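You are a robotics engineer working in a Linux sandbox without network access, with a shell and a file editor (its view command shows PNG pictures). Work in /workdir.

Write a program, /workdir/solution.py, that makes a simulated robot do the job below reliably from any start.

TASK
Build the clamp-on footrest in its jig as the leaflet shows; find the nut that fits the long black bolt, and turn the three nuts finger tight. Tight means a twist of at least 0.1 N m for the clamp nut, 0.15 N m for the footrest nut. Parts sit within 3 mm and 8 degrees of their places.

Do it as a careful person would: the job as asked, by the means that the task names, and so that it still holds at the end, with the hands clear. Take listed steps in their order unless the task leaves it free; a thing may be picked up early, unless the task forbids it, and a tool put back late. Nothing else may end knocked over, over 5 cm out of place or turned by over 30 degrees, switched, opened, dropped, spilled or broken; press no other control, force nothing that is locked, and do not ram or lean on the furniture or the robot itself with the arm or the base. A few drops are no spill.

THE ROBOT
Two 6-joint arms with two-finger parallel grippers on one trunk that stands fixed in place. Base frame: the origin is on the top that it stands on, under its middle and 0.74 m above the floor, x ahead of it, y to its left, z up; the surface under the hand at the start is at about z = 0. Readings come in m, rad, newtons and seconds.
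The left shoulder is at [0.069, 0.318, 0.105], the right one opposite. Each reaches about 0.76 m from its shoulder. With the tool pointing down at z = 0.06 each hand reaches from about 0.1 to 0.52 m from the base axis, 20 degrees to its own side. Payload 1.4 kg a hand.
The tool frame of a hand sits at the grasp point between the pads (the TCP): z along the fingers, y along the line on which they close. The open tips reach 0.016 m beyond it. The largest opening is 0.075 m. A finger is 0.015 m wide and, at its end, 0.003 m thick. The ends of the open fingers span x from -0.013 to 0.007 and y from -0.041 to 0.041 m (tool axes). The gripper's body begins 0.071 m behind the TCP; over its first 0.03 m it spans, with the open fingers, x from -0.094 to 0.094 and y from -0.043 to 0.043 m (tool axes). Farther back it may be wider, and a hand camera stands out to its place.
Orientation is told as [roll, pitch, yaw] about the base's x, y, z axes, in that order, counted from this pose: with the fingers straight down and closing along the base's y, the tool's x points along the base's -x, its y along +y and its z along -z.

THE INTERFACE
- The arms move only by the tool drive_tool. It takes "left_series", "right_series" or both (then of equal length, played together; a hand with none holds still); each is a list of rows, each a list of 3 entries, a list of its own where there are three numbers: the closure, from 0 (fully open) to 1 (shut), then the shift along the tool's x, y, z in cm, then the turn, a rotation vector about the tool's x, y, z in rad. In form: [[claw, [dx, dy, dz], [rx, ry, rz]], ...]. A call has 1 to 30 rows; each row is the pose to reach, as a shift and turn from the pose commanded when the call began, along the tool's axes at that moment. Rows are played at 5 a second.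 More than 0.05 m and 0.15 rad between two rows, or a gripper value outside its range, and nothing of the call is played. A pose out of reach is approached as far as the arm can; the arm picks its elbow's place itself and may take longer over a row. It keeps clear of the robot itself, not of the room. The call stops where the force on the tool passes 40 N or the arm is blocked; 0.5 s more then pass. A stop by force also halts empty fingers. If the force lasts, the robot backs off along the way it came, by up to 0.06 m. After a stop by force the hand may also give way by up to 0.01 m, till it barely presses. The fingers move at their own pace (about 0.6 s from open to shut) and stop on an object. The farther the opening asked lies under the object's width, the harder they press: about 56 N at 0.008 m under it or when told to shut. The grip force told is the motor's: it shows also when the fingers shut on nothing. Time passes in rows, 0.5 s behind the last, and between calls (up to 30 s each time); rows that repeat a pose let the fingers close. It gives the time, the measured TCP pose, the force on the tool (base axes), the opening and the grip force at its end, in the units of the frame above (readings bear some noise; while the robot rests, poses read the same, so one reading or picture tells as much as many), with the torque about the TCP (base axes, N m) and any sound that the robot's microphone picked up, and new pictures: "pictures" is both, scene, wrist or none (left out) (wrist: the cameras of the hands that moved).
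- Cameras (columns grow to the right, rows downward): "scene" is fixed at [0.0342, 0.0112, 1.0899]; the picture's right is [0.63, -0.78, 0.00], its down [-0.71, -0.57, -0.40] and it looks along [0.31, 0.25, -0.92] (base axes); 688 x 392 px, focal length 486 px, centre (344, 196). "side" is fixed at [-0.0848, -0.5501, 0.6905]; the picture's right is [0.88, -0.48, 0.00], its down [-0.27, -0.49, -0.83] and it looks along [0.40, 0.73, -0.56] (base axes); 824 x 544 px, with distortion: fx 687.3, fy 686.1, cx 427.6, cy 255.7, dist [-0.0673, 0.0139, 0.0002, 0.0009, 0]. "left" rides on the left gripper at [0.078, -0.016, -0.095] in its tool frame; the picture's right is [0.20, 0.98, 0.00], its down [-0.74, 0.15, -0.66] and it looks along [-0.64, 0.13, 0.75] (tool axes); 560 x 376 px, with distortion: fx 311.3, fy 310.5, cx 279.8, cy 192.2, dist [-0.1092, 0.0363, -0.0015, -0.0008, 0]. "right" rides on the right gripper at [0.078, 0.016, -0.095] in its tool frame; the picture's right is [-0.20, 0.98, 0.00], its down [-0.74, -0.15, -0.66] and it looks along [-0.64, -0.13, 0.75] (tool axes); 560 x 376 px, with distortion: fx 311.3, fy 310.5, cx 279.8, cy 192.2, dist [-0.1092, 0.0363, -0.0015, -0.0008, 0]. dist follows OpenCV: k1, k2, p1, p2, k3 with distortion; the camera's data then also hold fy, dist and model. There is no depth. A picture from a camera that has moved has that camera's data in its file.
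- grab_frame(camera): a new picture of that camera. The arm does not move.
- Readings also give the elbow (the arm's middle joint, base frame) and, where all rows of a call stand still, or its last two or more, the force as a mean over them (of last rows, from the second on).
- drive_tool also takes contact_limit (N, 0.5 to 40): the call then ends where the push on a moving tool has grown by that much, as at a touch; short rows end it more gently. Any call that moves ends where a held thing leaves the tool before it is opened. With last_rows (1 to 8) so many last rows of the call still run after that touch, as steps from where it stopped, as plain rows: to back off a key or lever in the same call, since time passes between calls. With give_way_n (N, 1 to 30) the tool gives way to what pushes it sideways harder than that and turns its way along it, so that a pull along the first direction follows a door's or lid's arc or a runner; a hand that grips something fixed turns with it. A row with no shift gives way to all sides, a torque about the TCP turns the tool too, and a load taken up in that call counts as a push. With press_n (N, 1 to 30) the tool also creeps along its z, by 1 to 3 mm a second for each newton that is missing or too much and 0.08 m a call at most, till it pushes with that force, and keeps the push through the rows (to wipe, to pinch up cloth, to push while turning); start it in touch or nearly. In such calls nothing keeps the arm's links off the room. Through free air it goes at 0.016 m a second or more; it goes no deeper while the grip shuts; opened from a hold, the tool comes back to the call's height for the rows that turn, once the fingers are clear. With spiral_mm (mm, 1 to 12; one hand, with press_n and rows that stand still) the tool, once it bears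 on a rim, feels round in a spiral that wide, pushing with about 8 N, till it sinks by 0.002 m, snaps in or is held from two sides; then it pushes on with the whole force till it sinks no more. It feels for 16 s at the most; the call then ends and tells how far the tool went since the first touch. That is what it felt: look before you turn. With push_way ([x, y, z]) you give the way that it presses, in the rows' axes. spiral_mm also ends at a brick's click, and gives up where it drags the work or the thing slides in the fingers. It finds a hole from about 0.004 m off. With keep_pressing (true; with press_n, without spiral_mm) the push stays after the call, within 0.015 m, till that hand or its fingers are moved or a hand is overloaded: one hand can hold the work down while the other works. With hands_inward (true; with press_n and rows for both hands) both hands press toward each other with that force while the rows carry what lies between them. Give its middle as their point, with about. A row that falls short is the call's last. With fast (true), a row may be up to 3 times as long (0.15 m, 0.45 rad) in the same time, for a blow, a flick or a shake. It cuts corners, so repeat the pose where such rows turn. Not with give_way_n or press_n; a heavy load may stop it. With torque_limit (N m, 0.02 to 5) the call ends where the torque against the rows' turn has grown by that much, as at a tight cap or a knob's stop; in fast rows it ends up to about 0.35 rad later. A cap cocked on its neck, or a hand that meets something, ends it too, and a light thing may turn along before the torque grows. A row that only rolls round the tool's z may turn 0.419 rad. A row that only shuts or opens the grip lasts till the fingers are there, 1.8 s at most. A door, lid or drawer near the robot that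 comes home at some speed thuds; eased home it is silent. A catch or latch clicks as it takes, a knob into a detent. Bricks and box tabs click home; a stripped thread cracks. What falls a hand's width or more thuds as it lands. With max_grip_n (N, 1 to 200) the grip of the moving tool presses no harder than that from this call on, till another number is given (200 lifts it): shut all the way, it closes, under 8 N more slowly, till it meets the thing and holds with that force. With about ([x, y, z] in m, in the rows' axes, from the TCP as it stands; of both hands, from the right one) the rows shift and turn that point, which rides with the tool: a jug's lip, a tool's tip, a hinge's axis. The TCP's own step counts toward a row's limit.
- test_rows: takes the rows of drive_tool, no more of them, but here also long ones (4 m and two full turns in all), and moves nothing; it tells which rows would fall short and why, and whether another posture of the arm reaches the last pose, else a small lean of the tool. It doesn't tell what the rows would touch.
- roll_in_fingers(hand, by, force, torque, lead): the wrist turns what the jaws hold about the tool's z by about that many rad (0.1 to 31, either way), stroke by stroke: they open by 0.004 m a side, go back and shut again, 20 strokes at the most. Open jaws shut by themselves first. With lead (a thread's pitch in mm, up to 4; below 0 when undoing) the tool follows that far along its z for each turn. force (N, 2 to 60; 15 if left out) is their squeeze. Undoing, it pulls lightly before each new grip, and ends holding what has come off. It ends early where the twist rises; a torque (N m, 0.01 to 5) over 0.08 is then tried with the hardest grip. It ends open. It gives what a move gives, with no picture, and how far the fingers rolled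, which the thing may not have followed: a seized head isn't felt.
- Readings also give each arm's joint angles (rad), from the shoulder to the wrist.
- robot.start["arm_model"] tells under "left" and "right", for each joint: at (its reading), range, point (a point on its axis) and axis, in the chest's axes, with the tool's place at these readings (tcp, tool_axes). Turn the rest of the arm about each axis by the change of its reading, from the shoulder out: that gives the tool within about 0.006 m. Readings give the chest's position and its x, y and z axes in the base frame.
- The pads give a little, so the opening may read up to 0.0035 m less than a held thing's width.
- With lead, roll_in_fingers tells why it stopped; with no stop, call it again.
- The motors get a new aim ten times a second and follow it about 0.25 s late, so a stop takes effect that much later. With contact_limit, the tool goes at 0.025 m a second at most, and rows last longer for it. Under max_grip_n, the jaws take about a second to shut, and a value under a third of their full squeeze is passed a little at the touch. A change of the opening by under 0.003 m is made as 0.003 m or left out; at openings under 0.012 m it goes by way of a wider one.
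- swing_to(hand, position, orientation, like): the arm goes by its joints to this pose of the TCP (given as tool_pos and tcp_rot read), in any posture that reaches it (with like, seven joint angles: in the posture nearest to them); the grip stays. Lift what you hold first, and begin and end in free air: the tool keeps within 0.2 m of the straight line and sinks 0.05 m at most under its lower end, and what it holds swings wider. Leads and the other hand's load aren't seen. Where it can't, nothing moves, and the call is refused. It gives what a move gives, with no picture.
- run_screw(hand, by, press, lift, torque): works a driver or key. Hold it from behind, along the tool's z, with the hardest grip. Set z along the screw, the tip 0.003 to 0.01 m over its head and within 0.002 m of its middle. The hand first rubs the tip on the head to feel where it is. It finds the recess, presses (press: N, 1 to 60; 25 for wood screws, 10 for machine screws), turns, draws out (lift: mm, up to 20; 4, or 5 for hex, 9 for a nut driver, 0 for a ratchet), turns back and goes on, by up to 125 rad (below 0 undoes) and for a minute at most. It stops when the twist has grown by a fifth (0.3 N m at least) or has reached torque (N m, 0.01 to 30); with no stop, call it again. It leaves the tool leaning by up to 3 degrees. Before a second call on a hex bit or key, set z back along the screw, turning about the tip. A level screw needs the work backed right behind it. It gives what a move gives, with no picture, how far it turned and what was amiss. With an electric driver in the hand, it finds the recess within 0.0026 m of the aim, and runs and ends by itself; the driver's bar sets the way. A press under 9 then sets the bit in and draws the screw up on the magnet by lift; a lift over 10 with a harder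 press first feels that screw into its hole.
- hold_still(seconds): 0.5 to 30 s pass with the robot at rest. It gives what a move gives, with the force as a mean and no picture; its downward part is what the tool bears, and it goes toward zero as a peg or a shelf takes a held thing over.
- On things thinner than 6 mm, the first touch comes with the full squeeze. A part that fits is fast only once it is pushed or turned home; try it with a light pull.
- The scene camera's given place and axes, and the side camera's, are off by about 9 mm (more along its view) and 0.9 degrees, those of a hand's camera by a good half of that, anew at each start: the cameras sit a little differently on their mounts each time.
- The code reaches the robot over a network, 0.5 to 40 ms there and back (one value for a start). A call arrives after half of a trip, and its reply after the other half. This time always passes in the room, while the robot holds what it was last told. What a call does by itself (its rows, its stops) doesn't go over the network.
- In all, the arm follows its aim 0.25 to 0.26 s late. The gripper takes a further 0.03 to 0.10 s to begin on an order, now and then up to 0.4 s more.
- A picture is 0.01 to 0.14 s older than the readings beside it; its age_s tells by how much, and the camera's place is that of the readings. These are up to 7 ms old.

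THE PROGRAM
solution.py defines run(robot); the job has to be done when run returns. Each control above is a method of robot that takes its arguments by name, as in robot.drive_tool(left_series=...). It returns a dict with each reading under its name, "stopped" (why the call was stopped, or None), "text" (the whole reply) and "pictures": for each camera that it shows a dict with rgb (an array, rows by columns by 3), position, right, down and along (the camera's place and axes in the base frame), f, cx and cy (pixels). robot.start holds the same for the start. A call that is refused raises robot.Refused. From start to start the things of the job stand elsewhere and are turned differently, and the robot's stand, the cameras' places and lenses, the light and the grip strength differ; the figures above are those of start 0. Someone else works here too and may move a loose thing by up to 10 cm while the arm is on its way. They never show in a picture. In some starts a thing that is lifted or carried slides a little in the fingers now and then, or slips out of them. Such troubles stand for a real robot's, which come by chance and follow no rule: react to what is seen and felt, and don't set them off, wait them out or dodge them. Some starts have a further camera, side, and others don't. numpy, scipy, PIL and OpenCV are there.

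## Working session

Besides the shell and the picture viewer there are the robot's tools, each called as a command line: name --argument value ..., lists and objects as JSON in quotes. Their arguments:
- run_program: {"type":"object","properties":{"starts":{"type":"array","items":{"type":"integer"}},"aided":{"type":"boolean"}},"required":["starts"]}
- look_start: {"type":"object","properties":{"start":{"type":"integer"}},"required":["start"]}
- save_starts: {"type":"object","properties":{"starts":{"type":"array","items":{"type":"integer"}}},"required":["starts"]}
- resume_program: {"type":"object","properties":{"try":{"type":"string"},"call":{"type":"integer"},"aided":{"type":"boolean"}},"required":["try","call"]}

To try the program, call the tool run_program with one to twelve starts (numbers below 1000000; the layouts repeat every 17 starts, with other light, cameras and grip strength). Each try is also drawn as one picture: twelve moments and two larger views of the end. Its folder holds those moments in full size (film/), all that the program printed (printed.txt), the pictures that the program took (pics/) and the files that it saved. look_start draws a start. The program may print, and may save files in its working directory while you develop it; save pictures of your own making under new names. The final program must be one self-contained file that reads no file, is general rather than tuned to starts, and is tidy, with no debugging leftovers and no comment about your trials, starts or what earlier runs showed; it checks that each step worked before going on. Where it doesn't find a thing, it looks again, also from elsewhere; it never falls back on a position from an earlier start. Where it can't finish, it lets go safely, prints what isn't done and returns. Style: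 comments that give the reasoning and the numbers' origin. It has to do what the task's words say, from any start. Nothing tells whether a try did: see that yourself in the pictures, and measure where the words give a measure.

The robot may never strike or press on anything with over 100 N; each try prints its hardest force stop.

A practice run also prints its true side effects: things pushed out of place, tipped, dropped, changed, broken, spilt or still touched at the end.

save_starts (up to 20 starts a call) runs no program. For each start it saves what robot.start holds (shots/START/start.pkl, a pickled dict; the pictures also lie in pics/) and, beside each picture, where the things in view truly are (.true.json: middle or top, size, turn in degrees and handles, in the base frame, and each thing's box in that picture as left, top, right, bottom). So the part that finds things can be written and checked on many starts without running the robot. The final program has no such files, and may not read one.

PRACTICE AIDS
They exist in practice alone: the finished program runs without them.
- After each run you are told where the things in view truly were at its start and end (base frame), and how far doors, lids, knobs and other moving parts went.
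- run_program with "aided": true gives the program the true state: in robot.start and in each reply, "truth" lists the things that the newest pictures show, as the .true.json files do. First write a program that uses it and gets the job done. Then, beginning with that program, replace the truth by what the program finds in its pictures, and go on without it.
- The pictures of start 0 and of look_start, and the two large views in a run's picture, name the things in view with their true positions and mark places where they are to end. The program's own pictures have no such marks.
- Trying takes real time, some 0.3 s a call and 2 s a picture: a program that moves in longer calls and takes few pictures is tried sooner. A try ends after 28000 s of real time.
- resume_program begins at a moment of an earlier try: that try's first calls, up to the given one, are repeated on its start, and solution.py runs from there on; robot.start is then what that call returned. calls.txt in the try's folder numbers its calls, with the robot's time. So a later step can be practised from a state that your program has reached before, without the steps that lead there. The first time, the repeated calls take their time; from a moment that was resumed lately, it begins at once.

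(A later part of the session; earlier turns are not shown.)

```bash
cd /workdir; cat src/k_job.py
```

```text
# ---------------------------------------------------------------------------------- the job

class Step:
    """A part's seat in the jig (y and z in mm, turn in degrees), what it goes onto, and the heights
    (mm, of its origin in the jig) at which it meets the top of that and has to be lined up."""

    def __init__(self, kind, y, z, yaw, *stops):
        self.kind, self.stops = kind, stops
        self.seat = pose((0, y * MM, z * MM)) @ about("z", np.radians(yaw))
        self.thing = None       # the part, once it is in
        self.aim = None         # the pose that it was last meant to have there
        self.stuck = False      # whether it sits too high or aslant
        self.done = False


TRIES = 8
LEAST_SCORE = 0.33      # parts in the jig score 0.4 to 0.9, and an empty seat up to 0.3
# Nuts: the thread's pitch, how far they slide onto its tip, and the twist to stop at, which is twice
# what is asked: the torque's reading errs by up to 0.1 N m, and the pads give way at about 0.5 N m.
THREADS = {"clamp nut": (1.25 * MM, 3.1 * MM, 0.25), "footrest nut": (1.75 * MM, 4.4 * MM, 0.35)}
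# Where to try a hole, from where the pictures show it: twice there, then on a ring round it.
POKES = np.vstack([np.zeros((2, 3)), ring(1.7, 0, n=7)[np.arange(7) * 3 % 7]]) * MM
TWISTS = np.array([0, 0, 0, 0, 0.25, -0.25, 0.5, 0.12, -0.12])      # and the bolt's head, in other turns


def leaflet_steps():
    return [Step("bolt", POST_Y, 46.5, 0, (54, None)),
            Step("U-bolt", U_Y, 11.3, 90, (31, None)),
            Step("tube", U_Y, 33.9, 0, (LEG_TOP + 8, "U-bolt")),
            Step("saddle", U_Y, 42, 90, (LEG_TOP, "U-bolt")),
            Step("bracket", 1, 56, -90, (BOLT_TOP, "bolt"), (LEG_TOP, "U-bolt")),
            Step("clamp nut", U_Y - LEG, 62, 0, (LEG_TOP, "U-bolt")),
            Step("clamp nut", U_Y + LEG, 62, 0, (LEG_TOP, "U-bolt")),
            Step("rubber", POST_Y, 61.5, 0, (BOLT_TOP, "bolt")),
            Step("washer", POST_Y, 133.5, 0, (BOLT_TOP, "bolt")),
            Step("footrest nut", POST_Y, 136.5, 0, (BOLT_TOP, "bolt"))]


class Job(Workshop):

    def __init__(self, robot):
        super().__init__(robot)
        self.steps = leaflet_steps()
        self.lookouts = []      # the postures from which the helper watches a part go in, each with its error there

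    def alike(self, step):
        return [other for other in self.steps if other.kind == step.kind]

    def part(self, kind):
        return next((thing for thing in self.seated if thing.kind == kind), None)

    def ways(self, step):
        """The ways into its seat, one for each turn that a part may have there."""
        seats = self.jig.T @ step.seat @ twins(step.kind)
        entry = step.stops[0][0] * MM - step.seat[2, 3]
        if step.kind not in THREADS:
            return raised(seats, np.r_[0, np.linspace(5 * MM, entry + 0.012, 5)])
        # A nut may have any turn, and there has to be room to start it by a sixth of a turn.
        seats = self.jig.T @ step.seat @ about("z", np.arange(0, 2 * PI, PI / 12)) @ up(entry - THREADS[step.kind][1])
        return seats[:, None] @ np.concatenate([up([0, 0.005, 0.016]), about("z", [-PI / 6, -PI / 3])])

    def sight(self, onto=None, touching=False, guided=False):
        """Measure the held part, the tool and what the part goes onto against the jig, with both hands' cameras.

        guided: the part is already on its rods or in its socket, where it cannot swing.
        """
        hand, held, helper = self.hand, self.hand.held, self.helper
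        self.still_held(hand)
        targets = [onto] if onto else []
        anchors = [thing for thing in [self.jig, *self.seated] if thing is not onto]
        doubts = [[0.5 * MM, 0.3 * MM, 0.5 * MM, 0.01, 0.01, 0.015]] + [[0.3 * MM] * 2 + [0] + [0.005] * 3] * len(targets)
        watched = []
        for q, _ in self.lookouts:
            if norm(helper.q - q) > 0.1:
                self.bench.travel(helper, q)
            watched.append((helper.look(), hand.tool))
        views = [hand.look_close()]
        for view, then in watched:
            view.crept = then @ inv(hand.tool)
            views.append(view)
        believed = np.array([view.T for view in views])
        cameras = inv([hand.error] + [error for _, error in self.lookouts]) @ believed
        # The part is first taken to be where it was, and is only sought elsewhere if that fits worse than it did.
        for search in (False, True):
            tool = cameras[0] @ inv(hand.mount())
            for view, T in zip(views, cameras):
                view.T, view.screens = T, view.screens if view.hand is hand else hand.screens(inv(T) @ tool)
            part = Thing(held.kind, tool @ held.T, held.shape)
            if search:
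                part.T = between_pads(part, views, tool, hand.width, anchors + targets, touching)
            poses, cameras = measure(views, [part, *targets], doubts, anchors, (6, 5, 4, 3, 2, 2)[2 * search:], part,
                                     [tool @ up(0.008)] + [thing.T for thing in targets])
            for item, T in zip([part, *views], [poses[0], *cameras]):
                item.T = T
            score = scan(part, views, np.zeros((1, 3)))[1]
            if guided or 0 < held.score < score + 0.05:
                break
        before = held.T  # DEV
        held.T, held.score = hand.mount() @ inv(cameras[0]) @ part.T, score
        if onto:
            onto.T = poses[1]
        hand.error, *errors = believed @ inv(cameras)
        self.lookouts = [(q, error) for (q, _), error in zip(self.lookouts, errors)][::-1]     # the next begins from here
        note(" sight %.2f" % held.score, "S" * int(search), mm((held.T - before)[:3, 3]), mm(turn_of(held.T @ inv(before))), "arm", mm((hand.error @ poses[0] - poses[0])[:3, 3]), *[mm((e @ poses[0] - poses[0])[:3, 3]) for e in errors])
        self.robot.note("sight2", before=before, believed=believed, width=hand.width, score=held.score, onto=bool(onto), touching=touching, cameras=cameras, part=(part.kind, poses[0]), things=[(t.kind, t.T) for t in anchors + targets], mount=hand.mount())

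    def add_lookout(self, way):
        """Give the helper one more place to watch from, while the building hand goes through these postures.

        One is mostly enough; but if the holding hand's camera sees little of the jig, nothing else
        tells how far the part is along the helper's line of sight.
        """
        first = self.lookouts[0][0] if self.lookouts else None
        self.lookouts.append((self.bench.posture_to_watch(self.helper, self.hand, way, first), np.eye(4)))

    def tool_for(self, T):
        """Where to send the tool, for the held part to get to T."""
        return self.hand.error @ T @ inv(self.hand.held.T)

    def install(self, step):
        """Take a part from the table to its seat; a nut only onto the tip of its thread."""
        hand, bench, kind = self.hand, self.bench, step.kind
        seat = self.lift_off(step) if step.thing else self.fetch(kind, self.ways(step))[0]
        hand.error, self.lookouts, step.aim = np.eye(4), [], seat
        hover = step.stops[0][0] * MM + 0.012 - seat[2, 3]
        # It may slide down on the way, so it arrives as much higher as the arm allows.
        path = hand.solve(self.tool_for(up(np.r_[hover - 0.012, 0, hover + np.arange(0, 0.03, 0.005)]) @ seat))
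        path = path[np.cumprod(hand.arm.room(path) > 0.02).astype(bool)]
        if len(path) < 3:
            raise Trouble(f"the {kind} has slid too far in the fingers")
        bench.travel(hand, path[-1])
        for _ in range(2 if kind == "bracket" else 1):      # that one hides the jig from the hand that holds it
            self.add_lookout(path[[0, 1, -1]])
        for k, (height, onto) in enumerate(step.stops):
            if k:
                self.slide_down(seat, (height + 9) * MM, self.part(onto))
            depth = THREADS[kind][1] if kind in THREADS else 6 * MM
            seat = self.enter(seat, height * MM, self.part(onto), depth, path[[0, 1, -1]])
        step.aim = self.start_nut(step) if kind in THREADS else self.push_home(seat)
        self.let_go(hand, hand.width + 2 * GAP, hover + 0.03)
        self.check(step)
        if not step.thing or step.stuck:
            raise Trouble(f"the {kind} is not in its seat")

    def lift_off(self, step):
        """Take a part that is stuck in the jig out again. Returns its seat."""
        thing, seat = step.thing, self.expected(step)
        thing.lift = step.stops[0][0] * MM + 0.012 - thing.T[2, 3]
        ways = raised(thing.T @ twins(step.kind), np.r_[0, np.linspace(5 * MM, thing.lift, 5)])
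        plan = plan_grip(self.bench, self.hand, grips(step.kind), [ways], thing, self.spurned)
        if not plan:
            raise Trouble(f"the {step.kind} is stuck where it cannot be gripped")
        try:
            self.take(self.hand, thing, ways[:, 0], plan)
        finally:
            if self.hand.held:
                self.seated.remove(thing)
                step.thing = None
        return seat @ twins(step.kind)[plan[3][0]]

    def slide_down(self, seat, height, onto):
        """Lower the held part along the bolt to this height. It may catch where the thread meets the shank."""
        for aside in POKES[:5]:
            if self.lower(self.tool_for(pose(aside) @ self.lined_up(seat, height, onto)), 3 * MM, (0, 1, 2)):
                return
            self.hand.rise(6 * MM)
            self.sight(guided=True)
        raise Trouble(f"the {self.hand.held.kind} does not go down")

    def push_home(self, seat):
        """Lower the held part to its seat, or as near as the fingers can follow it, and return its pose."""
        hand = self.hand
        for _ in range(2):
            goals = up(np.arange(0, 0.01, 1 * MM)) @ seat
            free = self.bench.clearance(hand, hand.solve(goals @ inv(hand.held.T))) > -0.5 * MM
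            goal = goals[free.argmax()]
            self.lower(self.tool_for(goal), 2 * MM, (0, 1, 2))
            self.sight(guided=True)
            T = inv(hand.error) @ hand.tool @ hand.held.T
            note(" down", free.argmax(), mm((inv(seat) @ T)[:3, 3]), mm(turn_of(inv(seat) @ T)), hand.reply["left_force"])
            if T[2, 3] < goal[2, 3] + 3 * MM:
                return T
            hand.rise(3 * MM)       # pressing locks a part that is cocked on its rods
        if T[2, 3] > seat[2, 3] + 25 * MM:       # over less, it is left to slide home by itself
            raise Trouble(f"the {hand.held.kind} does not go down")
        return T

    def lined_up(self, seat, height, onto):
        """The pose in which a part, with its origin at this height, is in line with the top of what it goes onto."""
        T = up(height - seat[2, 3]) @ seat
        if onto is None:
            return T
        meant = self.jig.T @ next(step.seat for step in self.steps if step.thing is onto)
        top = onto.T @ up(onto.shape.corners[:, 2].max())
        turn = 0 if onto.kind == "bolt" or self.part("bracket") else wrap(yaw_of(onto.T) - yaw_of(meant), PI)
        return pose(top[:3, 3] * (1, 1, 0)) @ about("z", turn) @ pose(-meant[:3, 3] * (1, 1, 0)) @ T

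    def enter(self, meant, height, onto, depth, way):
        """Line the held part up just over this height, and lower it by the depth past there. Returns its seat.

        Where it meets a rim, it is lifted and tried a little aside: dragged, it would take the loose bolt along.
        """
        hand, slack = self.hand, min(3 * MM, depth - 1.3 * MM)
        hole = inv(meant) @ (*(onto.T if onto else meant)[:2, 3], meant[2, 3], 1)

        def tool_for(gap):
            return self.tool_for(pose(aside) @ self.lined_up(seat, height + gap, onto))

        def miss(gap):
            return ((tool_for(gap) - hand.tool) @ hand.held.T @ hole)[:3]

        self.sight(onto)
        for aside, twist in zip(POKES, TWISTS * (hand.held.kind == "bolt")):
            seat = meant @ about("z", twist)
            # The joints stick and slip, so that a millimetre is about as near as they get.
            for gap, within in np.array([(9, 2.5), (3, 0.7), (3, 0.9), (3, 1.1), (3, 1.4)]) * MM:
                if norm(miss(gap) * (1, 1, 0.3 * (gap < 5 * MM))) > within:
                    hand.settle(tool_for(gap), 0.6 * within, (hand.held.T @ hole)[:3], 3)
                    self.sight(onto)
                    note("  miss", mm(miss(gap)))
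            through = self.lower(tool_for(-depth), slack, (0, 1))
            self.sight(onto, touching=True)
            note("  in", through, mm(aside), mm(miss(-depth)))
            x, y, short = -miss(-depth)       # what rests on a rim has mostly been pushed aside by it as well
            if through and short + 0.7 * max(np.hypot(x, y) - 1.5 * MM, 0) < slack + 1 * MM:
                return seat
            hand.rise(miss(6 * MM)[2] + 2 * MM)
            if len(self.lookouts) < 2:
                self.add_lookout(way)
                self.sight(onto)
        raise Trouble(f"the {hand.held.kind} does not go in")

    def lower(self, T, within, radii):
        """Lower the tool to T and press lightly; where the part catches, work it round in circles of these radii (mm).

        The arm gives by about 1.5 mm a newton, so the way is gone in pieces, to press with 10 N at most.
        """
        hand, start = self.hand, self.hand.tool
        off = inv(start) @ T
        pieces = int(norm(off[:3, 3]) / 0.014) + 1
        for k in range(1, pieces + 1):
            goal = moved(start, np.r_[off[:3, 3], turn_of(off)] * k / pieces)
            slack = within if k == pieces else 4 * MM
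            hand.glide(up(-1.5 * MM * (k == pieces)) @ goal, 2 * MM, free=False)
            for radius in radii:
                if hand.tool[2, 3] < goal[2, 3] + slack:
                    break
                note("  caught", mm((hand.tool - goal)[:3, 3]), radius, hand.reply["left_force"])
                press = max(hand.tool[2, 3] - 5 * MM, goal[2, 3] - 3 * MM) - goal[2, 3]
                a = np.linspace(0, 4 * PI, 21)[:-1]
                r = radius * MM * np.sin(a / 4) ** 0.5
                circles = pose(np.c_[r * np.cos(a), r * np.sin(a), np.full(len(a), press)])
                hand.follow(hand.solve(circles @ goal)[::1 if radius else 8], free=False)
                hand.glide(up(-1.5 * MM * (k == pieces)) @ goal, 2 * MM, free=False)
            if hand.tool[2, 3] > goal[2, 3] + slack:
                return False
        return True

    def expected(self, step):
        """Where a part in the jig should be: in its seat, turned as it was put in; a nut on its thread."""
        seats, T = self.jig.T @ step.seat @ twins(step.kind), step.thing.T if step.thing else step.aim
        if step.kind in THREADS:
            return pose((*seats[0, :2, 3], T[2, 3])) @ about("z", yaw_of(T))
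        return seats[norm(turn_of(inv(seats) @ T), axis=1).argmin()]

    def look_in_jig(self, step, count):
        """Look at a step's part from a few sides, and measure all that is in the jig, starting from where it should be."""
        thing, views = step.thing, self.close_views(self.hand, step.thing.centre, count)
        if not views:
            raise Trouble(f"the {step.kind} cannot be looked at")
        for other in self.steps:
            if other.thing:
                other.thing.T = self.expected(other)
        earlier = [other for other in self.seated if other is not thing]
        doubt = [1 * MM] * 3 + [0.015, 0.015, 0.03]
        _, cameras = measure(views, earlier, [doubt] * len(earlier), [self.jig], (6, 4, 3, 2))
        for view, T in zip(views, cameras):
            view.T = T
        heights = np.arange(step.seat[2, 3] - 3 * MM, step.stops[0][0] * MM + 2 * MM, 1 * MM) - thing.T[2, 3]
        turns = about("z", np.arange(-2, 3) * PI / 15) if LOOKS[step.kind][1] == PI / 3 else [np.eye(4)]
        thing.T, _ = scan(thing, views, square(3 * MM, 1 * MM, heights), turns, [self.jig, *earlier])
        poses, cameras = measure(views, self.seated, [doubt] * len(self.seated), [self.jig], (3, 3, 2, 2))
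        for item, T in zip([*self.seated, *views], [*poses, *cameras]):
            item.T = T
        thing.score = scan(thing, views, square(0.5 * MM, 0.5 * MM), others=[self.jig, *earlier])[1]
        if step.kind == "washer":       # the bare rubber has much the same edges, but is 0.9 dark against 0.2 to 0.5
            face = apply(thing.T, ring(11.5, 3) * MM)
            thing.score *= np.mean([view.read(colours(view)[..., DARK], view.project(face)) for view in views]) < 0.8
        self.robot.note("check", cameras=cameras, things=[(t.kind, t.T) for t in [self.jig, *self.seated]], kind=thing.kind)
        note(" seated %s %.2f" % (step.kind, thing.score), mm((inv(self.jig.T @ step.seat) @ thing.T)[:3, 3]), "tilt %.2f" % tilt_of(thing.T))

    def check(self, step):
        """Find out whether a step's part is in the jig, and whether it is down. Bad news takes a second, closer look."""
        self.park(self.helper)
        if not step.thing:
            step.thing = Thing(step.kind, self.expected(step))
            self.bench.things.append(step.thing)
            self.seated.append(step.thing)
        thing, first = step.thing, step.thing.T
        for count in (3, 5):
            thing.T = first
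            self.look_in_jig(step, count)
            high = thing.T[2, 3] - step.seat[2, 3] > 2.5 * MM or tilt_of(thing.T) > 0.07
            step.stuck = high and step.kind not in THREADS
            if thing.score > LEAST_SCORE and not step.stuck:
                return
        if thing.score < LEAST_SCORE:
            self.bench.things.remove(thing)
            self.seated.remove(thing)
            step.thing = None

    def start_nut(self, step):
        """Give the held nut its first turn, pressing it lightly onto the thread. Returns its pose."""
        hand = self.hand
        nut = hand.tool @ hand.held.T
        axis = pose(nut[:3, 3]) @ about("z", yaw_of(nut))
        path = hand.solve(up(-2 * MM) @ axis @ about("z", -np.arange(1, 19) * PI / 27) @ inv(hand.held.T))
        free = (hand.arm.room(path) > 0.02) & (self.bench.clearance(hand, path, hand.width + 2 * GAP) > 0)
        path = path[np.cumprod(free).astype(bool)]
        if len(path):
            hand.follow(path, free=False)
        note(" nut on", mm(inv(self.jig.T) @ inv(hand.error) @ nut[:, 3]), len(path))
        place = (inv(hand.error) @ nut)[:3, 3] - (0, 0, THREADS[step.kind][0] * len(path) / 54)
        return pose(place) @ about("z", yaw_of(inv(hand.error) @ hand.tool @ hand.held.T))

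    def strokes(self, step):
        """The grip with which a nut can be turned farthest at a time, its width, and the turns from and to."""
        hand, nut = self.hand, step.thing
        yaws, lowest = np.arange(0, 2 * PI, PI / 36), (self.jig.T @ step.seat)[2, 3]
        poses = up([min(lowest - nut.T[2, 3], 0), 0, 0.014])[:, None] @ pose(nut.T[:3, 3]) @ about("z", yaws)
        best = -np.inf,
        for grip, width, cost in zip(*grips(step.kind)):
            q = hand.solve(poses @ grip)
            free = (hand.arm.room(q) > 0.06).all(0)
            for level in q:
                free[free] = self.bench.clearance(hand, level[free], width + 2 * GAP, skip=[nut]) > 1 * MM
            runs, count = ndimage.label(np.tile(free, 2))
            for run in range(1, count + 1):
                first, last = np.flatnonzero(runs == run)[[0, -1]] * PI / 36
                merit = min(last - first, PI + 0.1) - 4 * cost
                if merit > best[0] and last - first > PI / 3 + 0.15:
                    trim = max(last - first - PI - 0.1, 0) / 2
                    best = merit, grip, width, last - trim, first + trim
        if len(best) == 1:
            raise Trouble(f"there is no room to turn the {step.kind}")
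        note(" strokes pitch %.1f" % -np.arctan2(-best[1][2, 0], -best[1][2, 2]), np.round(best[3:], 2))
        return best[1:]

    def turn_nut(self, step, most):
        """Turn a nut down by up to so many radians. Returns how far it went, and whether it is tight."""
        hand, nut = self.hand, step.thing
        pitch, _, twist = THREADS[step.kind]
        grip, width, high, low = self.strokes(step)
        opening, turned, tight, error = width + 2 * GAP, 0, False, None

        def tool_for(yaw, rise=0):
            return pose(nut.T[:3, 3] + np.outer(rise, (0, 0, 1))) @ about("z", yaw) @ grip

        while turned < most - 0.05 and not tight:
            start = high - (high - yaw_of(nut.T)) % (PI / 3)        # the fingers meet two flats
            hand.grip(opening)
            if error is None:
                self.bench.travel(hand, hand.solve(tool_for(start, 0.014)[0]))
                view = hand.look_close()
                _, (camera,) = measure([view], [], [], [self.jig, *self.seated])
                error = view.T @ inv(camera)
                hand.glide(error @ tool_for(start)[0], 3 * MM)
            else:
                now = start - (start - end) % (2 * PI)
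                hand.follow(hand.solve(error @ tool_for(np.linspace(now, start, int((start - now) / 0.12) + 2)[1:])))
            hand.settle(error @ tool_for(start)[0], 1.2 * MM, tries=2)
            self.shut(hand, step.kind, width)
            if hand.width < width - 4 * MM:
                raise Trouble(f"the {step.kind} is not on its thread")
            w0 = hand.width  # DEV
            yaws = np.linspace(start, max(low, start - most + turned), 30)
            yaws = np.linspace(start, yaws[-1], int((start - yaws[-1]) / 0.1) + 2)[1:]
            try:
                hand.follow(hand.solve(error @ tool_for(yaws, (yaws - start) * pitch / (2 * PI) - 0.5 * MM)),
                            free=False, torque_limit=twist)
            except Stopped:
                tight = True
            end = start - wrap(start - yaw_of(inv(error) @ hand.tool @ inv(grip)) - 2) - 2
            turned += start - end
            nut.T = pose(nut.T[:3, 3] - (0, 0, (start - end) * pitch / (2 * PI))) @ about("z", end)
            note("  T %.2f z%.1f w%.1f/%.1f m%.2f" % (start - end, nut.T[2, 3] * 1000, w0 * 1000, hand.width * 1000, hand.reply["left_moment"][2]), end="")
        self.let_go(hand, opening, 0.03)
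        note("")
        return turned, tight

    def tighten(self, steps):
        """Run nuts down to their seats, and then tighten them by turns, so that the clamp stays level."""
        def above(step):
            return step.thing.T[2, 3] - step.seat[2, 3]

        def check(step):
            self.check(step)
            if not step.thing:
                raise Trouble(f"the {step.kind} is not on its thread")

        for step in steps:
            self.turn_nut(step, 2 * PI * above(step) / THREADS[step.kind][0] - PI)
            check(step)
        settled = 0
        for step in steps * 8:
            turned, tight = self.turn_nut(step, 2 * PI)
            settled = settled + 1 if tight and turned < 0.5 else int(tight)
            if settled >= 2:
                break
            if above(step) < -2 * MM:
                check(step)
        else:
            raise Trouble(f"the {step.kind} does not get tight")
        for step in steps:
            check(step)
            if above(step) > 2.5 * MM:
                raise Trouble(f"the {step.kind} binds before it is down")

    def advance(self, step):
        """Get a step done from wherever it stands. Like nuts are tightened when the last of them is on."""
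        alike = self.alike(step)
        for other in alike[:alike.index(step) + 1]:
            if not other.thing or other.stuck:
                self.install(other)
        if self.part("bolt"):           # now the rubber is the tallest loose part
            self.hand.floor = 0.09
        if step is alike[-1]:
            if step.kind in THREADS:
                self.tighten(alike)
            for other in alike:
                other.done = True

    def recover(self, step):
        """Get the hands empty and into free air, and see what has become of the step's part."""
        self.free_hands(step)
        for other in self.alike(step):
            if other.aim is not None:       # what slips out over its seat may well fall into it
                self.check(other)
                if not other.thing:
                    self.dropped[step.kind], other.aim = other.aim[:3, 3], None

    def free_hands(self, step):
        if not self.helper.held and self.bench.lowest(self.helper, self.helper.q[None])[0] > 0.08:
            with contextlib.suppress(Trouble):      # it is tried again when the other hand has moved
                self.park(self.helper)
        for hand in self.hands:
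            if hand.held:
                self.give_up_load(hand, step)
            if self.bench.clearance(hand, hand.q, floor=0.06)[0] < 0.008:
                self.let_go(hand, hand.width + 2 * GAP * (hand.opening == 0))
        self.park(self.helper)

    def give_up_load(self, hand, step):
        """Put down what a hand holds or, if that has slipped out, note where."""
        kind, from_jig = hand.held.kind, norm((hand.tool - self.jig.T)[:2, 3])
        hand.grip(0, SQUEEZE.get(kind, 200))
        if hand.width < hand.held_width - 3 * MM:
            note("TROUBLE dropped at", mm(hand.tool[:3, 3]))
            self.dropped[kind] = apply(hand.tool, hand.held.centre[None])[0]
            self.let_go(hand, hand.held_width + 2 * GAP, 0.02)
            if from_jig < 0.1:
                return
        else:
            self.bench.back_off(hand, 0.11 if from_jig < 0.1 else 0.02)
            self.look_at_held(hand)
            self.put_aside(hand, self.jig.T @ step.seat)
        for other in self.alike(step):
            other.aim = other.thing and other.aim

    def lift_hands(self):
        for hand in self.hands:
            self.bench.back_off(hand, 0.02)

    def attempt(self, action, recover):
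        """Do something, and try again after trouble."""
        for tries in range(TRIES):
            try:
                if tries:
                    recover()
                return action()
            except Trouble as trouble:
                print("Trouble:", trouble)
        raise Trouble(f"given up after {TRIES} tries")

    def set_up(self):
        for action in (self.look_over_table, self.calibrate_helper):
            self.attempt(action, self.lift_hands)
        # The two bolts are one step of the leaflet. Next to the arm's base, the long one needs all the room there is.
        if any(norm(bolt.centre[:2] - self.hand.arm.base) < 0.085 for bolt in self.loose("bolt")):
            self.steps[:2] = self.steps[1::-1]

    def do(self, step):
        self.attempt(lambda: self.advance(step), lambda: self.recover(step))

    def withdraw(self):
        """End with the hands empty and clear of the work."""
        step = next((step for step in self.steps if not step.done), self.steps[-1])
        try:
            self.attempt(lambda: (self.free_hands(step), self.park(self.hand)), self.lift_hands)
        except Trouble:
            for hand in self.hands:
                if hand.held:
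                    print(f"The {hand.side} hand keeps hold of the {hand.held.kind}: it cannot be put down safely.")


def run(robot):
    job = Job(robot)
    try:
        job.set_up()
        for step in job.steps:
            job.do(step)
    except Exception as error:      # whatever it is, the hands have to be got clear
        print("Stopped:", error)
    job.withdraw()
    left = [step.kind for step in job.steps if not step.done]
    print("Not done: " + ", ".join(left) if left else "The footrest is built, and its three nuts are tight.")
```

```bash
cd /workdir; cat src/e_hand.py | sed -n 1,200p
```

```text
# ---------------------------------------------------------------------------------- the hand

OPEN = 0.075
RAIL_ROW = 338          # below this row of a hand's picture the gripper's rail may show
# Where the hand cameras are meant to sit in the tool frame (the mean of what the robot tells).
MOUNTS = {"left": pose((0.078, -0.0162, -0.095), (-0.5998, -0.4876, 1.303)),
          "right": pose((0.078, 0.0161, -0.095), (-0.5149, -0.6322, 1.6898))}
# What the calibration finds, with its spread beforehand: the offset of each joint's reading, a shift
# and a tilt of the whole arm, and the camera's shift and turn on its mount.
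OFFSET, SHIFT, TILT, MOUNT = slice(0, 6), slice(6, 9), slice(9, 11), slice(11, 17)
CALIBRATION_DOUBT = np.r_[0.012, 0.006, 0.005, [0.08] * 3, [0.001] * 3, [0.005] * 2, [0.0035] * 3, [0.005] * 3]
# The fingertips are only millimetres from where they are read although they are turned by degrees, so
# shift and tilt are counted at the TCP in this posture, in the middle of the arm's range.
MIDDLE = np.array([0, 0.44, 1.3, 1.41, PI / 2, 0])


def bend(q, play):
    """What the readings miss of each joint's angle: its sag under the levers beyond it, and its play.

    The factors belong to this make of arm; they were fitted to some hundred pictures of known things.
    """
    upper, fore, pitch = np.moveaxis(np.cumsum(q[..., 1:4], -1), -1, 0)
    hand, none = np.sin(pitch) * np.sin(q[..., 4]), 0 * pitch
    sag = [none, 6.5 * np.sin(upper) + 4.1 * np.sin(fore) + 1.6 * hand, 4.1 * np.sin(fore) + 1.6 * hand, 8.8 * hand,
           -5.2 * np.cos(pitch) * np.cos(q[..., 4]), none]
    return (np.stack(sag, -1) - play * np.array([2.8, 0.1, 0.4, 0.7, 1.1, 0.7])) / 1000


def hand_balls():
    """Balls (x, y, z, radius) in the tool frame that cover the +y finger, and the gripper's body.

    The farther from the fingertips, the more a small turn of the tool tells, and the larger they are.
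    """
    finger = []
    for solid in FINGER.solids:
        for t in np.linspace(0, 1, 4):
            layer = solid[:4] + t * (solid[4:] - solid[:4])
            (x0, _, z), (x1, thick, _) = layer.min(0), layer.max(0)
            xs, radius = np.linspace(x0, x1, int((x1 - x0) / (9 * MM)) + 2), 0.05 * (TIP - z)
            finger.append(grid(xs, (radius, thick), [z], [radius]).round(6))
    rail = np.vstack([grid(np.linspace(-94, 8, 10), np.linspace(-43, 43, 8), [-71], [5]),
                      grid(np.linspace(-84, -2, 4), (-33, 0, 33), [-88], [16])])
    motor = grid([-44], [0], [-110, -135], [34])
    camera = np.array([[82, 0, -100, 26], [50, 0, -120, 20], [20, 0, -125, 20]])
    return np.unique(np.vstack(finger), axis=0), np.vstack([rail, motor, camera]) * MM


FINGER_BALLS, BODY_BALLS = hand_balls()
BODY = Shape([box(-94, 8, -43, 43, -104, -71), cylinder(34, -170, -104, x=-44, n=8), box(10, 105, -35, 35, -140, -85)], step=20)
# A few large balls round the open gripper, for keeping the two arms apart.
BULK = np.array([(x, s * y, z, r) for s in (-1, 1) for x, y, z, r in (
    (-4, 26, -4, 28), (-22, 32, -42, 40), (-66, 24, -78, 42), (-8, 24, -82, 36), (-44, 0, -122, 42), (66, 8, -110, 46))]) * MM
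# The robot refuses to bring its gripper, taken as wide open, near its own base and upper arm. These
# balls (one side, and the camera) and the sizes in own_gap match what test_rows refuses within 5 mm.
GUARDED = np.array([(7, 42, 11, 0), (-5, 38, -23, 14), (-3, 53, -62, 12), (-54, 47, -58, 17), (82, 18, -114, 16)]) * MM


class Hand:
    """One arm with its gripper and camera.

    Joint angles are always the readings' ones; poses are true ones, after calibration.
    """

    def __init__(self, robot, side):
        self.robot, self.side, self.arm = robot, side, Arm(robot.start, side)
        self.other = None           # the other Hand
        self.calibration = np.zeros(17)
        self.calibrated = False
        self.table = None           # the table's tones in its camera
        self.sample = None          # one of its views, with the fingers open
        self.floor = 0.125          # it travels above this height, which clears the long bolt while that is loose
        self.error = np.eye(4)      # at the jig: what a pose has to be multiplied by, for the tool to get there
        self.held = None            # the Thing in the fingers, with its pose in the tool frame
        self.held_width = 0
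        self.opening = OPEN         # as commanded
        self.play = np.zeros(6)     # at which end of its play each joint is
        self.q = np.array(robot.start[side + "_joint angles"])[JOINTS]
        self.aim, self.aim_known = self.q, False        # the commanded joint angles
        # A joint trails its command by sag + friction * (way it last moved). Both are tracked, from
        # 0.005 to 0.015 rad of friction at first, and are added to every command.
        self.way = np.zeros(6)
        self.lag = np.c_[np.zeros(6), [0.005, 0.015, 0.015, 0.013, 0.008, 0.007]]
        self.lag_doubt = np.tile(np.diag([0.01, 0.005]) ** 2, (6, 1, 1))
        self.read(robot.start)

    def call(self, control, **arguments):
        """Use a control. Its reply is read for both arms, since the idle one creeps by millimetres."""
        try:
            reply = getattr(self.robot, control)(**arguments)
        except self.robot.Refused as refusal:
            raise Stopped(f"the {self.side} arm refuses: {refusal}") from None
        self.read(reply)
        self.other.read(reply)
        return reply

    def read(self, reply):
        """Take the joint angles from a reply, refined by the tool's position, which is told more finely."""
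        q = np.array(reply[self.side + "_joint angles"])[JOINTS]
        J = self.arm.jacobian(q)[:3]
        miss = np.array(reply[self.side + "_tool_pos"]) - self.arm.forward(q)[:3, 3]
        q += J.T @ np.linalg.solve(J @ J.T + 0.03 * np.eye(3), miss)
        self.play = np.clip(self.play + (q - self.q) / 0.005, -1, 1)
        self.q, self.width, self.reply = q, reply[self.side + "_width"], reply

    def tool_at(self, q, play=0, calibration=None):
        c = self.calibration if calibration is None else calibration
        return self.stand(c) @ self.arm.forward(q + c[OFFSET] + bend(q, play))

    def stand(self, c):
        """The shift and tilt of the whole arm. The readings lean back by 0.013 rad against its sag."""
        read, true = self.arm.forward([MIDDLE, MIDDLE + c[OFFSET] + bend(MIDDLE, 0)])[:, :3, 3]
        return pose(read + c[SHIFT], np.r_[c[TILT] - (0, 0.013), 0]) @ pose(-true)

    def mount(self, calibration=None):
        c = (self.calibration if calibration is None else calibration)[MOUNT]
        return pose(c[:3]) @ moved(MOUNTS[self.side], np.r_[0, 0, 0, c[3:]])

    @property
    def tool(self):
        return self.tool_at(self.q, self.play)

    @property
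    def column(self):
        """Points up the waist."""
        return apply(self.stand(self.calibration), np.c_[np.tile(self.arm.base, (3, 1)), (0.02, 0.06, 0.1)])

    def solve(self, T):
        q = self.arm.inverse(inv(self.stand(self.calibration)) @ T) - self.calibration[OFFSET]
        return q - bend(q, self.play)

    def balls(self, q, opening):
        """Balls that cover the gripper, and balls that cover the arm, at a stack of joint angles."""
        finger = FINGER_BALLS + (0, opening / 2, 0, 0)
        gripper = np.vstack([finger, finger * (1, -1, 1, 1), BODY_BALLS])
        gripper[-3:, 1] = MOUNTS[self.side][1, 3] * np.array([1, 0.7, 0.3])
        links = self.stand(self.calibration) @ self.arm.links(q + self.calibration[OFFSET] + bend(q, 0))
        points = self.arm.points
        arm = [apply(links[:, i], np.linspace(points[i], points[i + 1], n)) for i, n in ((1, 8), (2, 8), (3, 3))]
        return apply(links[:, 5] @ self.arm.tool, gripper[:, :3]), gripper[:, 3], np.concatenate(arm, 1), 0.042

    def bulk(self, q):
        """The middles and radii of a few balls that cover the whole arm and its load, at a stack of joint angles."""
        _, _, arm, thick = self.balls(q, OPEN)
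        balls = BULK
        if self.held:
            load = apply(self.held.T, self.held.shape.corners[::len(self.held.shape.corners) // 8 + 1])
            balls = np.vstack([BULK, np.c_[load, np.full(len(load), 0.015)]])
        middles = np.concatenate([apply(self.tool_at(q), balls[:, :3]), arm], 1)
        # The robot keeps the other gripper farther from the forearm than from the upper arm and the wrist.
        return middles, np.r_[balls[:, 3], thick + np.repeat((0.012, 0.025, 0.012), (8, 8, 3))]

    def screens(self, tool):
        """The gripper's shapes and their poses."""
        return [(FINGER, tool @ np.diag([1, s, 1, 1]) @ pose((0, self.width / 2, 0))) for s in (-1, 1)] + [(BODY, tool)]

    def own_gap(self, q):
        """How far a stack of postures is from those that the robot refuses as meeting its body."""
        balls = np.vstack([GUARDED[:-1], GUARDED[:-1] * (1, -1, 1, 1),
                           GUARDED[-1:] * (1, np.sign(MOUNTS[self.side][1, 3]), 1, 1)])
        links, base = self.arm.links(q), np.r_[self.arm.base, 0]
        at = apply(links[..., 5, :, :] @ self.arm.tool, balls[:, :3])
        shoulder, elbow = self.arm.points[1:3]
        off = apply(inv(links[..., 1, :, :]), at) - shoulder
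        along = np.clip(off[..., 2:], 0, (elbow - shoulder)[2])
        gaps = [norm(off - along * (0, 0, 1), axis=-1) - 0.04, norm(off, axis=-1) - 0.0465,
                norm(np.maximum(abs(at - base) - (0.018, 0.084, 0.051), 0), axis=-1) - 0.0205]
        return (np.min(gaps, 0) - balls[:, 3]).min(-1)

    def allowed(self, path):
        """Whether the robot would go down and up this way, given from the bottom, with the command leading it."""
        if self.own_gap(path).min() > 0.018:
            return True
        if not self.aim_known:
            self.find_aim()
        wide = np.r_[path[-1, 0], MIDDLE[1:5], path[-1, 5]]
        lead = self.lag[:, 1] * np.sign(path[0] - path[1])
        path = np.vstack([np.linspace(self.aim, wide, 8)[1:], np.linspace(wide, path[-1], 8)[1:],
                          path[::-1] + self.lag[:, 0] + lead, path + self.lag[:, 0] - lead])
        steps = inv(self.arm.forward(self.aim)) @ self.arm.forward(self.arm.within(path, 0.01))
        try:
            return "short" not in self.robot.test_rows(**self.rows(steps, self.opening))["text"]
        except self.robot.Refused:
            return False

    def look(self):
        view = View(self.robot.grab_frame(camera=self.side)["pictures"][self.side])
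        view.hand, view.q, view.play, view.width = self, self.q, self.play, self.width
        return self.place_camera(view)

    def place_camera(self, view):
        """Give a view of this hand its camera's pose, and blind it to the gripper."""
        view.T = self.tool_at(view.q, view.play) @ self.mount()
        blind = np.zeros_like(view.blind)
        blind[RAIL_ROW:] = True
        for s in (-1, 1):
            blind |= view.silhouette(FINGER, inv(self.mount()) @ np.diag([1, s, 1, 1]) @ pose((0, view.width / 2, 0)))
        # Till the camera's place on its mount is known, the fingers may be 6 mm from where they are thought.
        view.blind = ndimage.binary_dilation(blind, iterations=3 if self.calibrated else 16)
```

```bash
cd /workdir; cut -c1-200 runs/035_start144/notes.txt | head -120; ls runs/035_start144; cat devrun.py
```

```text
calibrated 14 0.54
near bolt [('[198.5,346.6,52.5]', np.float32(0.5179994))]
calibrated 10 0.55
checkpoint 0 call 100
inspect bolt 3 [0.78] bolt [199.6,348.9,0.0] 0.0  
bolt plan 0.01 pitch -0.2 [-2.6,-1.5,60.4] slant 0
 over 0.75 [0.0,1.0,0.0]
 at [0.5,-0.3,-0.6] 45.0 [1.6, 0.3, 1.6]
 held 0.65 0.62 1.0 -0.5
 sight 0.59 S [-0.7,0.5,-1.7] [-3.8,-50.2,-5.5] arm [-0.0,-0.0,-0.0] [-0.6,-0.3,0.1]
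 sight 0.60  [0.0,-0.1,0.1] [2.1,1.2,-5.2] arm [0.3,0.9,0.4] [-0.8,-0.4,-0.0]
  miss [-0.2,2.2,-0.1]
 sight 0.56 S [-0.4,0.1,1.3] [0.9,1.8,-6.3] arm [-0.0,0.6,0.5] [-0.8,-0.5,0.2]
  miss [-1.1,-0.4,2.0]
 sight 0.53  [0.1,0.0,-0.2] [1.5,2.7,-1.4] arm [-0.6,-0.5,0.4] [-0.8,-0.6,0.4]
  miss [-1.0,-1.5,1.8]
 sight 0.53  [0.1,-0.0,-0.1] [2.7,2.5,-3.3] arm [-0.4,-0.2,0.4] [-0.9,-0.9,0.3]
  miss [0.4,0.6,1.1]
 sight 0.49  [-0.0,-0.0,0.2] [1.2,0.5,-1.6] arm [-0.2,0.2,0.6] [-1.2,-0.5,0.2]
  in True [0.0,0.0,0.0] [-0.5,0.3,0.6]
 sight 0.48  [-0.0,0.0,-0.0] [0.4,0.2,-0.1] arm [-0.4,0.2,0.4] [-1.2,-0.4,0.3]
 down 0 [0.6,0.3,0.2] [3.8,-5.0,-3.1] [2.4, -2.0, 3.1]
 seated bolt 0.76 [0.2,0.4,-0.5] tilt 0.01
checkpoint 1 call 158
inspect U-bolt 3 [0.52] U-bolt [233.3,283.4,3.0] 0.0  
U-bolt plan 0.00 pitch -0.1 [-0.0,-2.6,59.0] slant 0
 over 0.57 [-0.5,0.5,0.0]
 at [0.4,0.1,0.4] 47.0 [-1.8, -0.3, -1.5]
 held 0.53 0.53 -1.0 -1.0
DROP U-bolt 1.0 [349.5,160.8,69.4] jig [0.3,29.6]
Trouble: test drop
TROUBLE dropped at [347.0,160.8,129.3]
 seated U-bolt 0.11 [-3.2,-1.9,18.4] tilt 0.01
 seated U-bolt 0.06 [-3.0,-0.4,15.1] tilt 0.00
seek U-bolt 0.14 6 [('[370.0,154.4,35.7]', 0.93, 'P'), ('[495.6,143.3,4.0]', 0.31, ''), ('[224.7,89.5,4.0]', 0.29, '')]
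inspect U-bolt 5 [0.8] U-bolt [344.7,169.8,45.7] 1.89 P F
bring left U-bolt 0.18 lean 0.10 slant 0 width 43.5
 over 0.92 [0.0,0.0,0.0]
 at [0.3,-0.1,4.4] 21.1 [2.8, -1.0, 11.9]
 held 0.62 0.48 2.0 -0.5
put down U-bolt [185.4,37.4,26.0] 1.89
 held 0.46 0.33 2.0 -0.5
inspect U-bolt 3 [0.21] U-bolt [154.5,46.6,4.0] 1.57  
seek U-bolt 0.14 6 [('[159.5,24.5,4.0]', 0.62, ''), ('[159.8,24.0,3.3]', 0.52, 'P'), ('[168.4,46.6,33.5]', 0.46, '')]
inspect U-bolt 3 [0.71] U-bolt [184.4,41.0,4.0] 1.57  
bring left U-bolt 1.40 lean 0.50 slant 0 width 46.0
 over 0.7 [2.5,2.0,0.0]
 at [-0.0,0.8,2.8] 0.6 [-0.6, -0.2, 5.4]
 held 0.60 0.48 0.5 -0.5
put down U-bolt [120.6,62.5,0.0] 0.0
Trouble: no free way
 held 0.70 0.59 0.5 -0.5
put down U-bolt [120.6,62.5,0.0] 0.0
Trouble: no free way
 held 0.63 0.48 1.0 -0.5
put down U-bolt [120.6,62.5,0.0] 0.0
 held 0.52 0.45 2.0 -7.5
inspect U-bolt 3 [0.19] U-bolt [116.4,68.7,3.0] 0.0  
seek U-bolt 0.14 6 [('[95.1,84.0,4.0]', 1.08, ''), ('[94.7,84.4,2.9]', 0.87, 'P'), ('[71.9,53.7,4.0]', 0.37, '')]
inspect U-bolt 3 [0.64] U-bolt [118.5,65.1,4.0] 1.57  
bring left U-bolt 0.26 lean 0.60 slant 0 width 46.0
 over 0.63 [3.5,-5.0,0.0]
 at [-0.2,0.9,3.0] 0.6 [-1.4, 2.2, 6.5]
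 held 0.59 0.54 1.0 -0.5
put down U-bolt [220.6,402.5,0.0] 0.0
 held 0.55 0.40 4.0 -1.5
Trouble: the left arm stopped: stopped in row 14 (left hand): the force on the tool passed its limit at 45 N (the readings are from after the stop); the commanded pose is now the measured one
 held 0.64 0.50 3.0 -1.0
put down U-bolt [220.6,402.5,0.0] 0.0
 held 0.56 0.47 4.0 -0.5
Trouble: the left arm stopped: stopped in row 14 (left hand): the force on the tool passed its limit at 47 N (the readings are from after the stop); the commanded pose is now the measured one
 held 0.61 0.50 4.0 -0.5
put down U-bolt [220.6,402.5,0.0] 0.0
 held 0.58 0.44 4.0 -1.0
Trouble: the left arm stopped: stopped in row 13 (left hand): the force on the tool passed its limit at 47 N (the readings are from after the stop); the commanded pose is now the measured one
 held 0.62 0.50 4.0 -0.5
put down U-bolt [220.6,402.5,0.0] 0.0
 held 0.58 0.45 4.0 -1.0
Trouble: the left arm stopped: stopped in row 13 (left hand): the force on the tool passed its limit at 50 N (the readings are from after the stop); the commanded pose is now the measured one
 held 0.61 0.50 3.5 -0.5
put down U-bolt [220.6,402.5,0.0] 0.0
 held 0.57 0.44 4.0 -1.0
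Trouble: the left arm stopped: stopped in row 1 (left hand): the force on the tool passed its limit at 63 N (the readings are from after the stop); the commanded pose is now the measured one
FAILED U-bolt given up after 8 tries
TROUBLE dropped at [215.6,387.2,70.6]
calls.txt
film
film.png
log.pkl
notes.txt
pics
printed.txt
s0.ck
s0.key
s1.ck
s1.key
solution.py


import sys,time,pickle,os,traceback,builtins; sys.path.insert(0,'/workdir')
import dev
LOG=[]; SAID=[]
def note(*a,**k):
    builtins.print(*a,**k,file=LOG[0],flush=True)
    if a and str(a[0]).startswith(('TROUBLE',)): builtins.print(str(a[0]),*a[1:])
def print(*a):
    builtins.print(*a,file=LOG[0],flush=True); t=' '.join(map(str,a))[:90]
    if t not in SAID[-1:] and 'test drop' not in t: builtins.print(t)
    SAID.append(t)
def mm(v): return str(np.round(np.asarray(v)*1000,1).tolist()).replace(' ','')
def run(robot):
    LOG[:]=[open('notes.txt','w')]
    robot=dev.Log(robot); np.set_printoptions(suppress=True,linewidth=200)
    try:
        if robot.start['time']>1:
            ck=dev.which(robot.start,RESUME); print('resumed',ck); job=dev.restore(ck,robot,globals()); first=int(ck.split('/s')[1]); dev.upgrade(job,first)
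        else:
            job=Job(robot); job.set_up(); first=0; note('checkpoint 0 call',dev.save(job,robot,'s0'))
        HOOK(job)
        for i in range(first,LAST):
            job.do(job.steps[i]); note('checkpoint',i+1,'call',dev.save(job,robot,'s%d'%(i+1)))
        print('DONE')
    except Trouble as t: print('FAILED',[s.kind for s in job.steps if not s.done][0],t)
    except Exception: builtins.print(traceback.format_exc()[-330:]); return
    job.withdraw()

def DROPS(job,groups=((0,3,6,9),(1,4,7),(2,5,8)),fs=(0,.5,.85,1)):
    """practice only: opens the fingers on the way to the jig, to try the recovery"""
    import re
    rng=np.random.default_rng(int(abs(job.robot.start['left_tool_pos'][0])*1e4)+int(abs(job.robot.start['right_tool_pos'][1])*1e4))
    todo={i:rng.choice(fs) for i in groups[rng.integers(len(groups))]}
    order=leaflet_steps(); h=job.hand; now=[None]
    install=Job.install; follow=Hand.follow; fetch=Workshop.fetch
    Job.tighten=lambda s,steps: None
    def fetch2(s,kind,ways):
        r=fetch(s,kind,ways); now[0]=s._i; return r
    def install2(s,step):
        s._i=next(i for i,o in enumerate(order) if o.kind==step.kind and np.allclose(o.seat,step.seat)); now[0]=None
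        return install(s,step)
    def follow2(s,path,*a,**k):
        if s.held and now[0] in todo and len(np.atleast_2d(path))>3:
            f=todo.pop(now[0]); path=np.atleast_2d(path); follow(s,path[:max(1,int(f*len(path)))],*a,**k)
            s.grip(s.width+.008); s.grip(0); print('DROP',s.held.kind,f,mm((s.tool@s.held.T)[:3,3]),'jig',mm((inv(job.jig.T)@s.tool@s.held.T)[:2,3]))
            raise Stopped('test drop')
        return follow(s,path,*a,**k)
    Job.install=install2; Hand.follow=follow2; Workshop.fetch=fetch2
```

```bash
cd /workdir; sed -n 200,320p src/e_hand.py; cat runs/035_start144/printed.txt | tail -30 | cut -c1-250
```

```text
        view.blind = ndimage.binary_dilation(blind, iterations=3 if self.calibrated else 16)
        return view

    def look_close(self):
        """A view in which the fingers hide only what lies behind them."""
        view = self.look()
        view.blind = np.arange(len(view.blind))[:, None] + 0 * view.blind > RAIL_ROW
        view.screens = self.screens(inv(self.mount()))[:2]
        view.load = self.held and self.held.shape
        return view

    def find_aim(self):
        """Make the command known, which it is not at the start or after a stop: swing to where the tool is.

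        Close to its own body the robot refuses that; then the command is guessed, till the next move.
        """
        q = self.arm.within(self.q, 0.02)
        T = self.arm.forward(q)
        try:
            self.call("swing_to", hand=self.side, position=T[:3, 3].tolist(), like=np.insert(q, 2, 0).tolist(),
                      orientation=Rotation.from_matrix((T @ DOWN)[:3, :3]).as_euler("xyz").tolist())
            self.aim, self.way, self.aim_known = q, np.zeros(6), True
        except Stopped:
            self.aim = self.q + self.lag[:, 0] + self.lag[:, 1] * self.way

    def rows(self, steps, opening):
        return {self.side + "_series": [[float(1 - opening / OPEN), (100 * T[:3, 3]).tolist(), turn_of(T).tolist()]
                                        for T in steps]}

    def play_rows(self, steps, opening, **options):
        """One call; raises Stopped if the robot ends it early or falls short."""
        reply = self.call("drive_tool", **self.rows(steps, opening), **options)
        self.opening = opening
        short = [why for key, why in reply.items() if "out of reach" in key]
        if short or reply["stopped"]:
            self.aim_known = False
            raise (FellShort if short else Stopped)(f"the {self.side} arm stopped: {(short or [reply['stopped']])[0]}")

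    def grip(self, opening, squeeze=200):
        """Move the fingers alone."""
        self.play_rows([np.eye(4)] * 2, min(opening, OPEN), max_grip_n=squeeze)

    def follow(self, path, opening=None, hold=2, free=True, **options):
        """Move through joint angles, one a row, and rest for some rows. free: nothing is touched."""
        if not self.aim_known:
            self.find_aim()
        path = np.atleast_2d(path)
        if self.arm.room(path).min() < -0.2:
            raise Trouble(f"a move is out of the {self.side} arm's reach")
        before, aims = self.q, [self.aim]
        for last, q in zip(np.vstack([before, path]), path):
            self.way = np.clip(self.way + (q - last) / 0.0015, -1, 1)
            aim = self.arm.within(q + self.lag[:, 0] + self.lag[:, 1] * self.way, 0.005)
            step = inv(self.arm.forward(aims[-1])) @ self.arm.forward(aim)
            n = int(max(norm(step[:3, 3]) / 0.047, norm(turn_of(step)) / 0.14)) + 1   # a row's limits
            aims += list(np.linspace(aims[-1], aim, n + 1)[1:])
        aims = np.array(aims[1:] + aims[-1:] * hold)
        for first in range(0, len(aims), 30):
            chunk = aims[first:first + 30]
            self.play_rows(inv(self.arm.forward(self.aim)) @ self.arm.forward(chunk),
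                           self.opening if opening is None else min(opening, OPEN), **options)
            self.aim = chunk[-1]
        if free:
            # In free air, friction shows as 6 N upward at the most.
            if self.reply[self.side + "_force"][2] > 10:
                raise Trouble(f"the {self.side} hand has come down on something")
            if self.aim_known:
                self.learn_lag(norm(self.q - before))

    def learn_lag(self, distance):
        """One Kalman step for each joint that is pushing against its friction."""
        self.lag_doubt += np.diag([0.0012 ** 2 + 0.008 ** 2 * distance, 0.0007 ** 2])
        for j in np.flatnonzero(abs(self.way) == 1):
            h, P = np.array([1, self.way[j]]), self.lag_doubt[j]
            gain = P @ h / (h @ P @ h + 0.002 ** 2)
            self.lag[j] += gain * (self.aim[j] - self.q[j] - h @ self.lag[j])
            self.lag_doubt[j] = P - np.outer(gain, h @ P)
        self.lag = np.clip(self.lag, (-0.05, 0), (0.05, 0.04))

    def line(self, T, step=4 * MM, start=None):
        """Joint angles along the straight line to T."""
        start = self.tool if start is None else start
        off = inv(start) @ T
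        x = np.r_[off[:3, 3], turn_of(off)]
        n = int(max(norm(x[:3]) / step, norm(x[3:]) / (10 * step))) + 1
        return self.solve(moved(start, np.outer(np.arange(1, n + 1) / n, x)))

    def glide(self, T, step=4 * MM, **options):
        """Go straight to T, by so much a row."""
        path = self.line(T, step)
        if self.arm.room(path).min() < -0.01:
            raise Trouble("a straight move is out of reach")
        self.follow(path, **options)

    def rise(self, height):
        """Go straight up by this height, or as far as the joints allow."""
        path = self.line(up(height) @ self.tool)
        path = path[np.cumprod(self.arm.room(path) > min(0.01, self.arm.room(self.q) - 0.01)).astype(bool)]
        if len(path):
            self.follow(path, free=False)

    def settle(self, T, within=0.5 * MM, point=(0, 0, 0), tries=5, free=True):
        """Bring the tool to T, till a point that rides on it is there within so much.

        Where it may touch something, the joints' friction cannot be learnt; then what is missing is added to the aim.
        """
        extra = np.zeros(3)
        for attempt in range(tries):
            miss = (T - self.tool)[:3] @ (*point, 1)
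            if norm(miss * (1, 1, 0.7)) < within:
                return
            if attempt and not free:
                extra += np.clip(miss, -3 * MM, 3 * MM) * (0.6, 0.6, 1)
            self.glide(pose(extra) @ T, free=free)
DROP U-bolt 1.0 [349.5,160.8,69.4] jig [0.3,29.6]
TROUBLE dropped at [347.0,160.8,129.3]
Trouble: no free way
Trouble: the left arm stopped: stopped in row 14 (left hand): the force on the tool passed
Trouble: the left arm stopped: stopped in row 13 (left hand): the force on the tool passed
Trouble: the left arm stopped: stopped in row 1 (left hand): the force on the tool passed 
FAILED U-bolt given up after 8 tries
TROUBLE dropped at [215.6,387.2,70.6]
```

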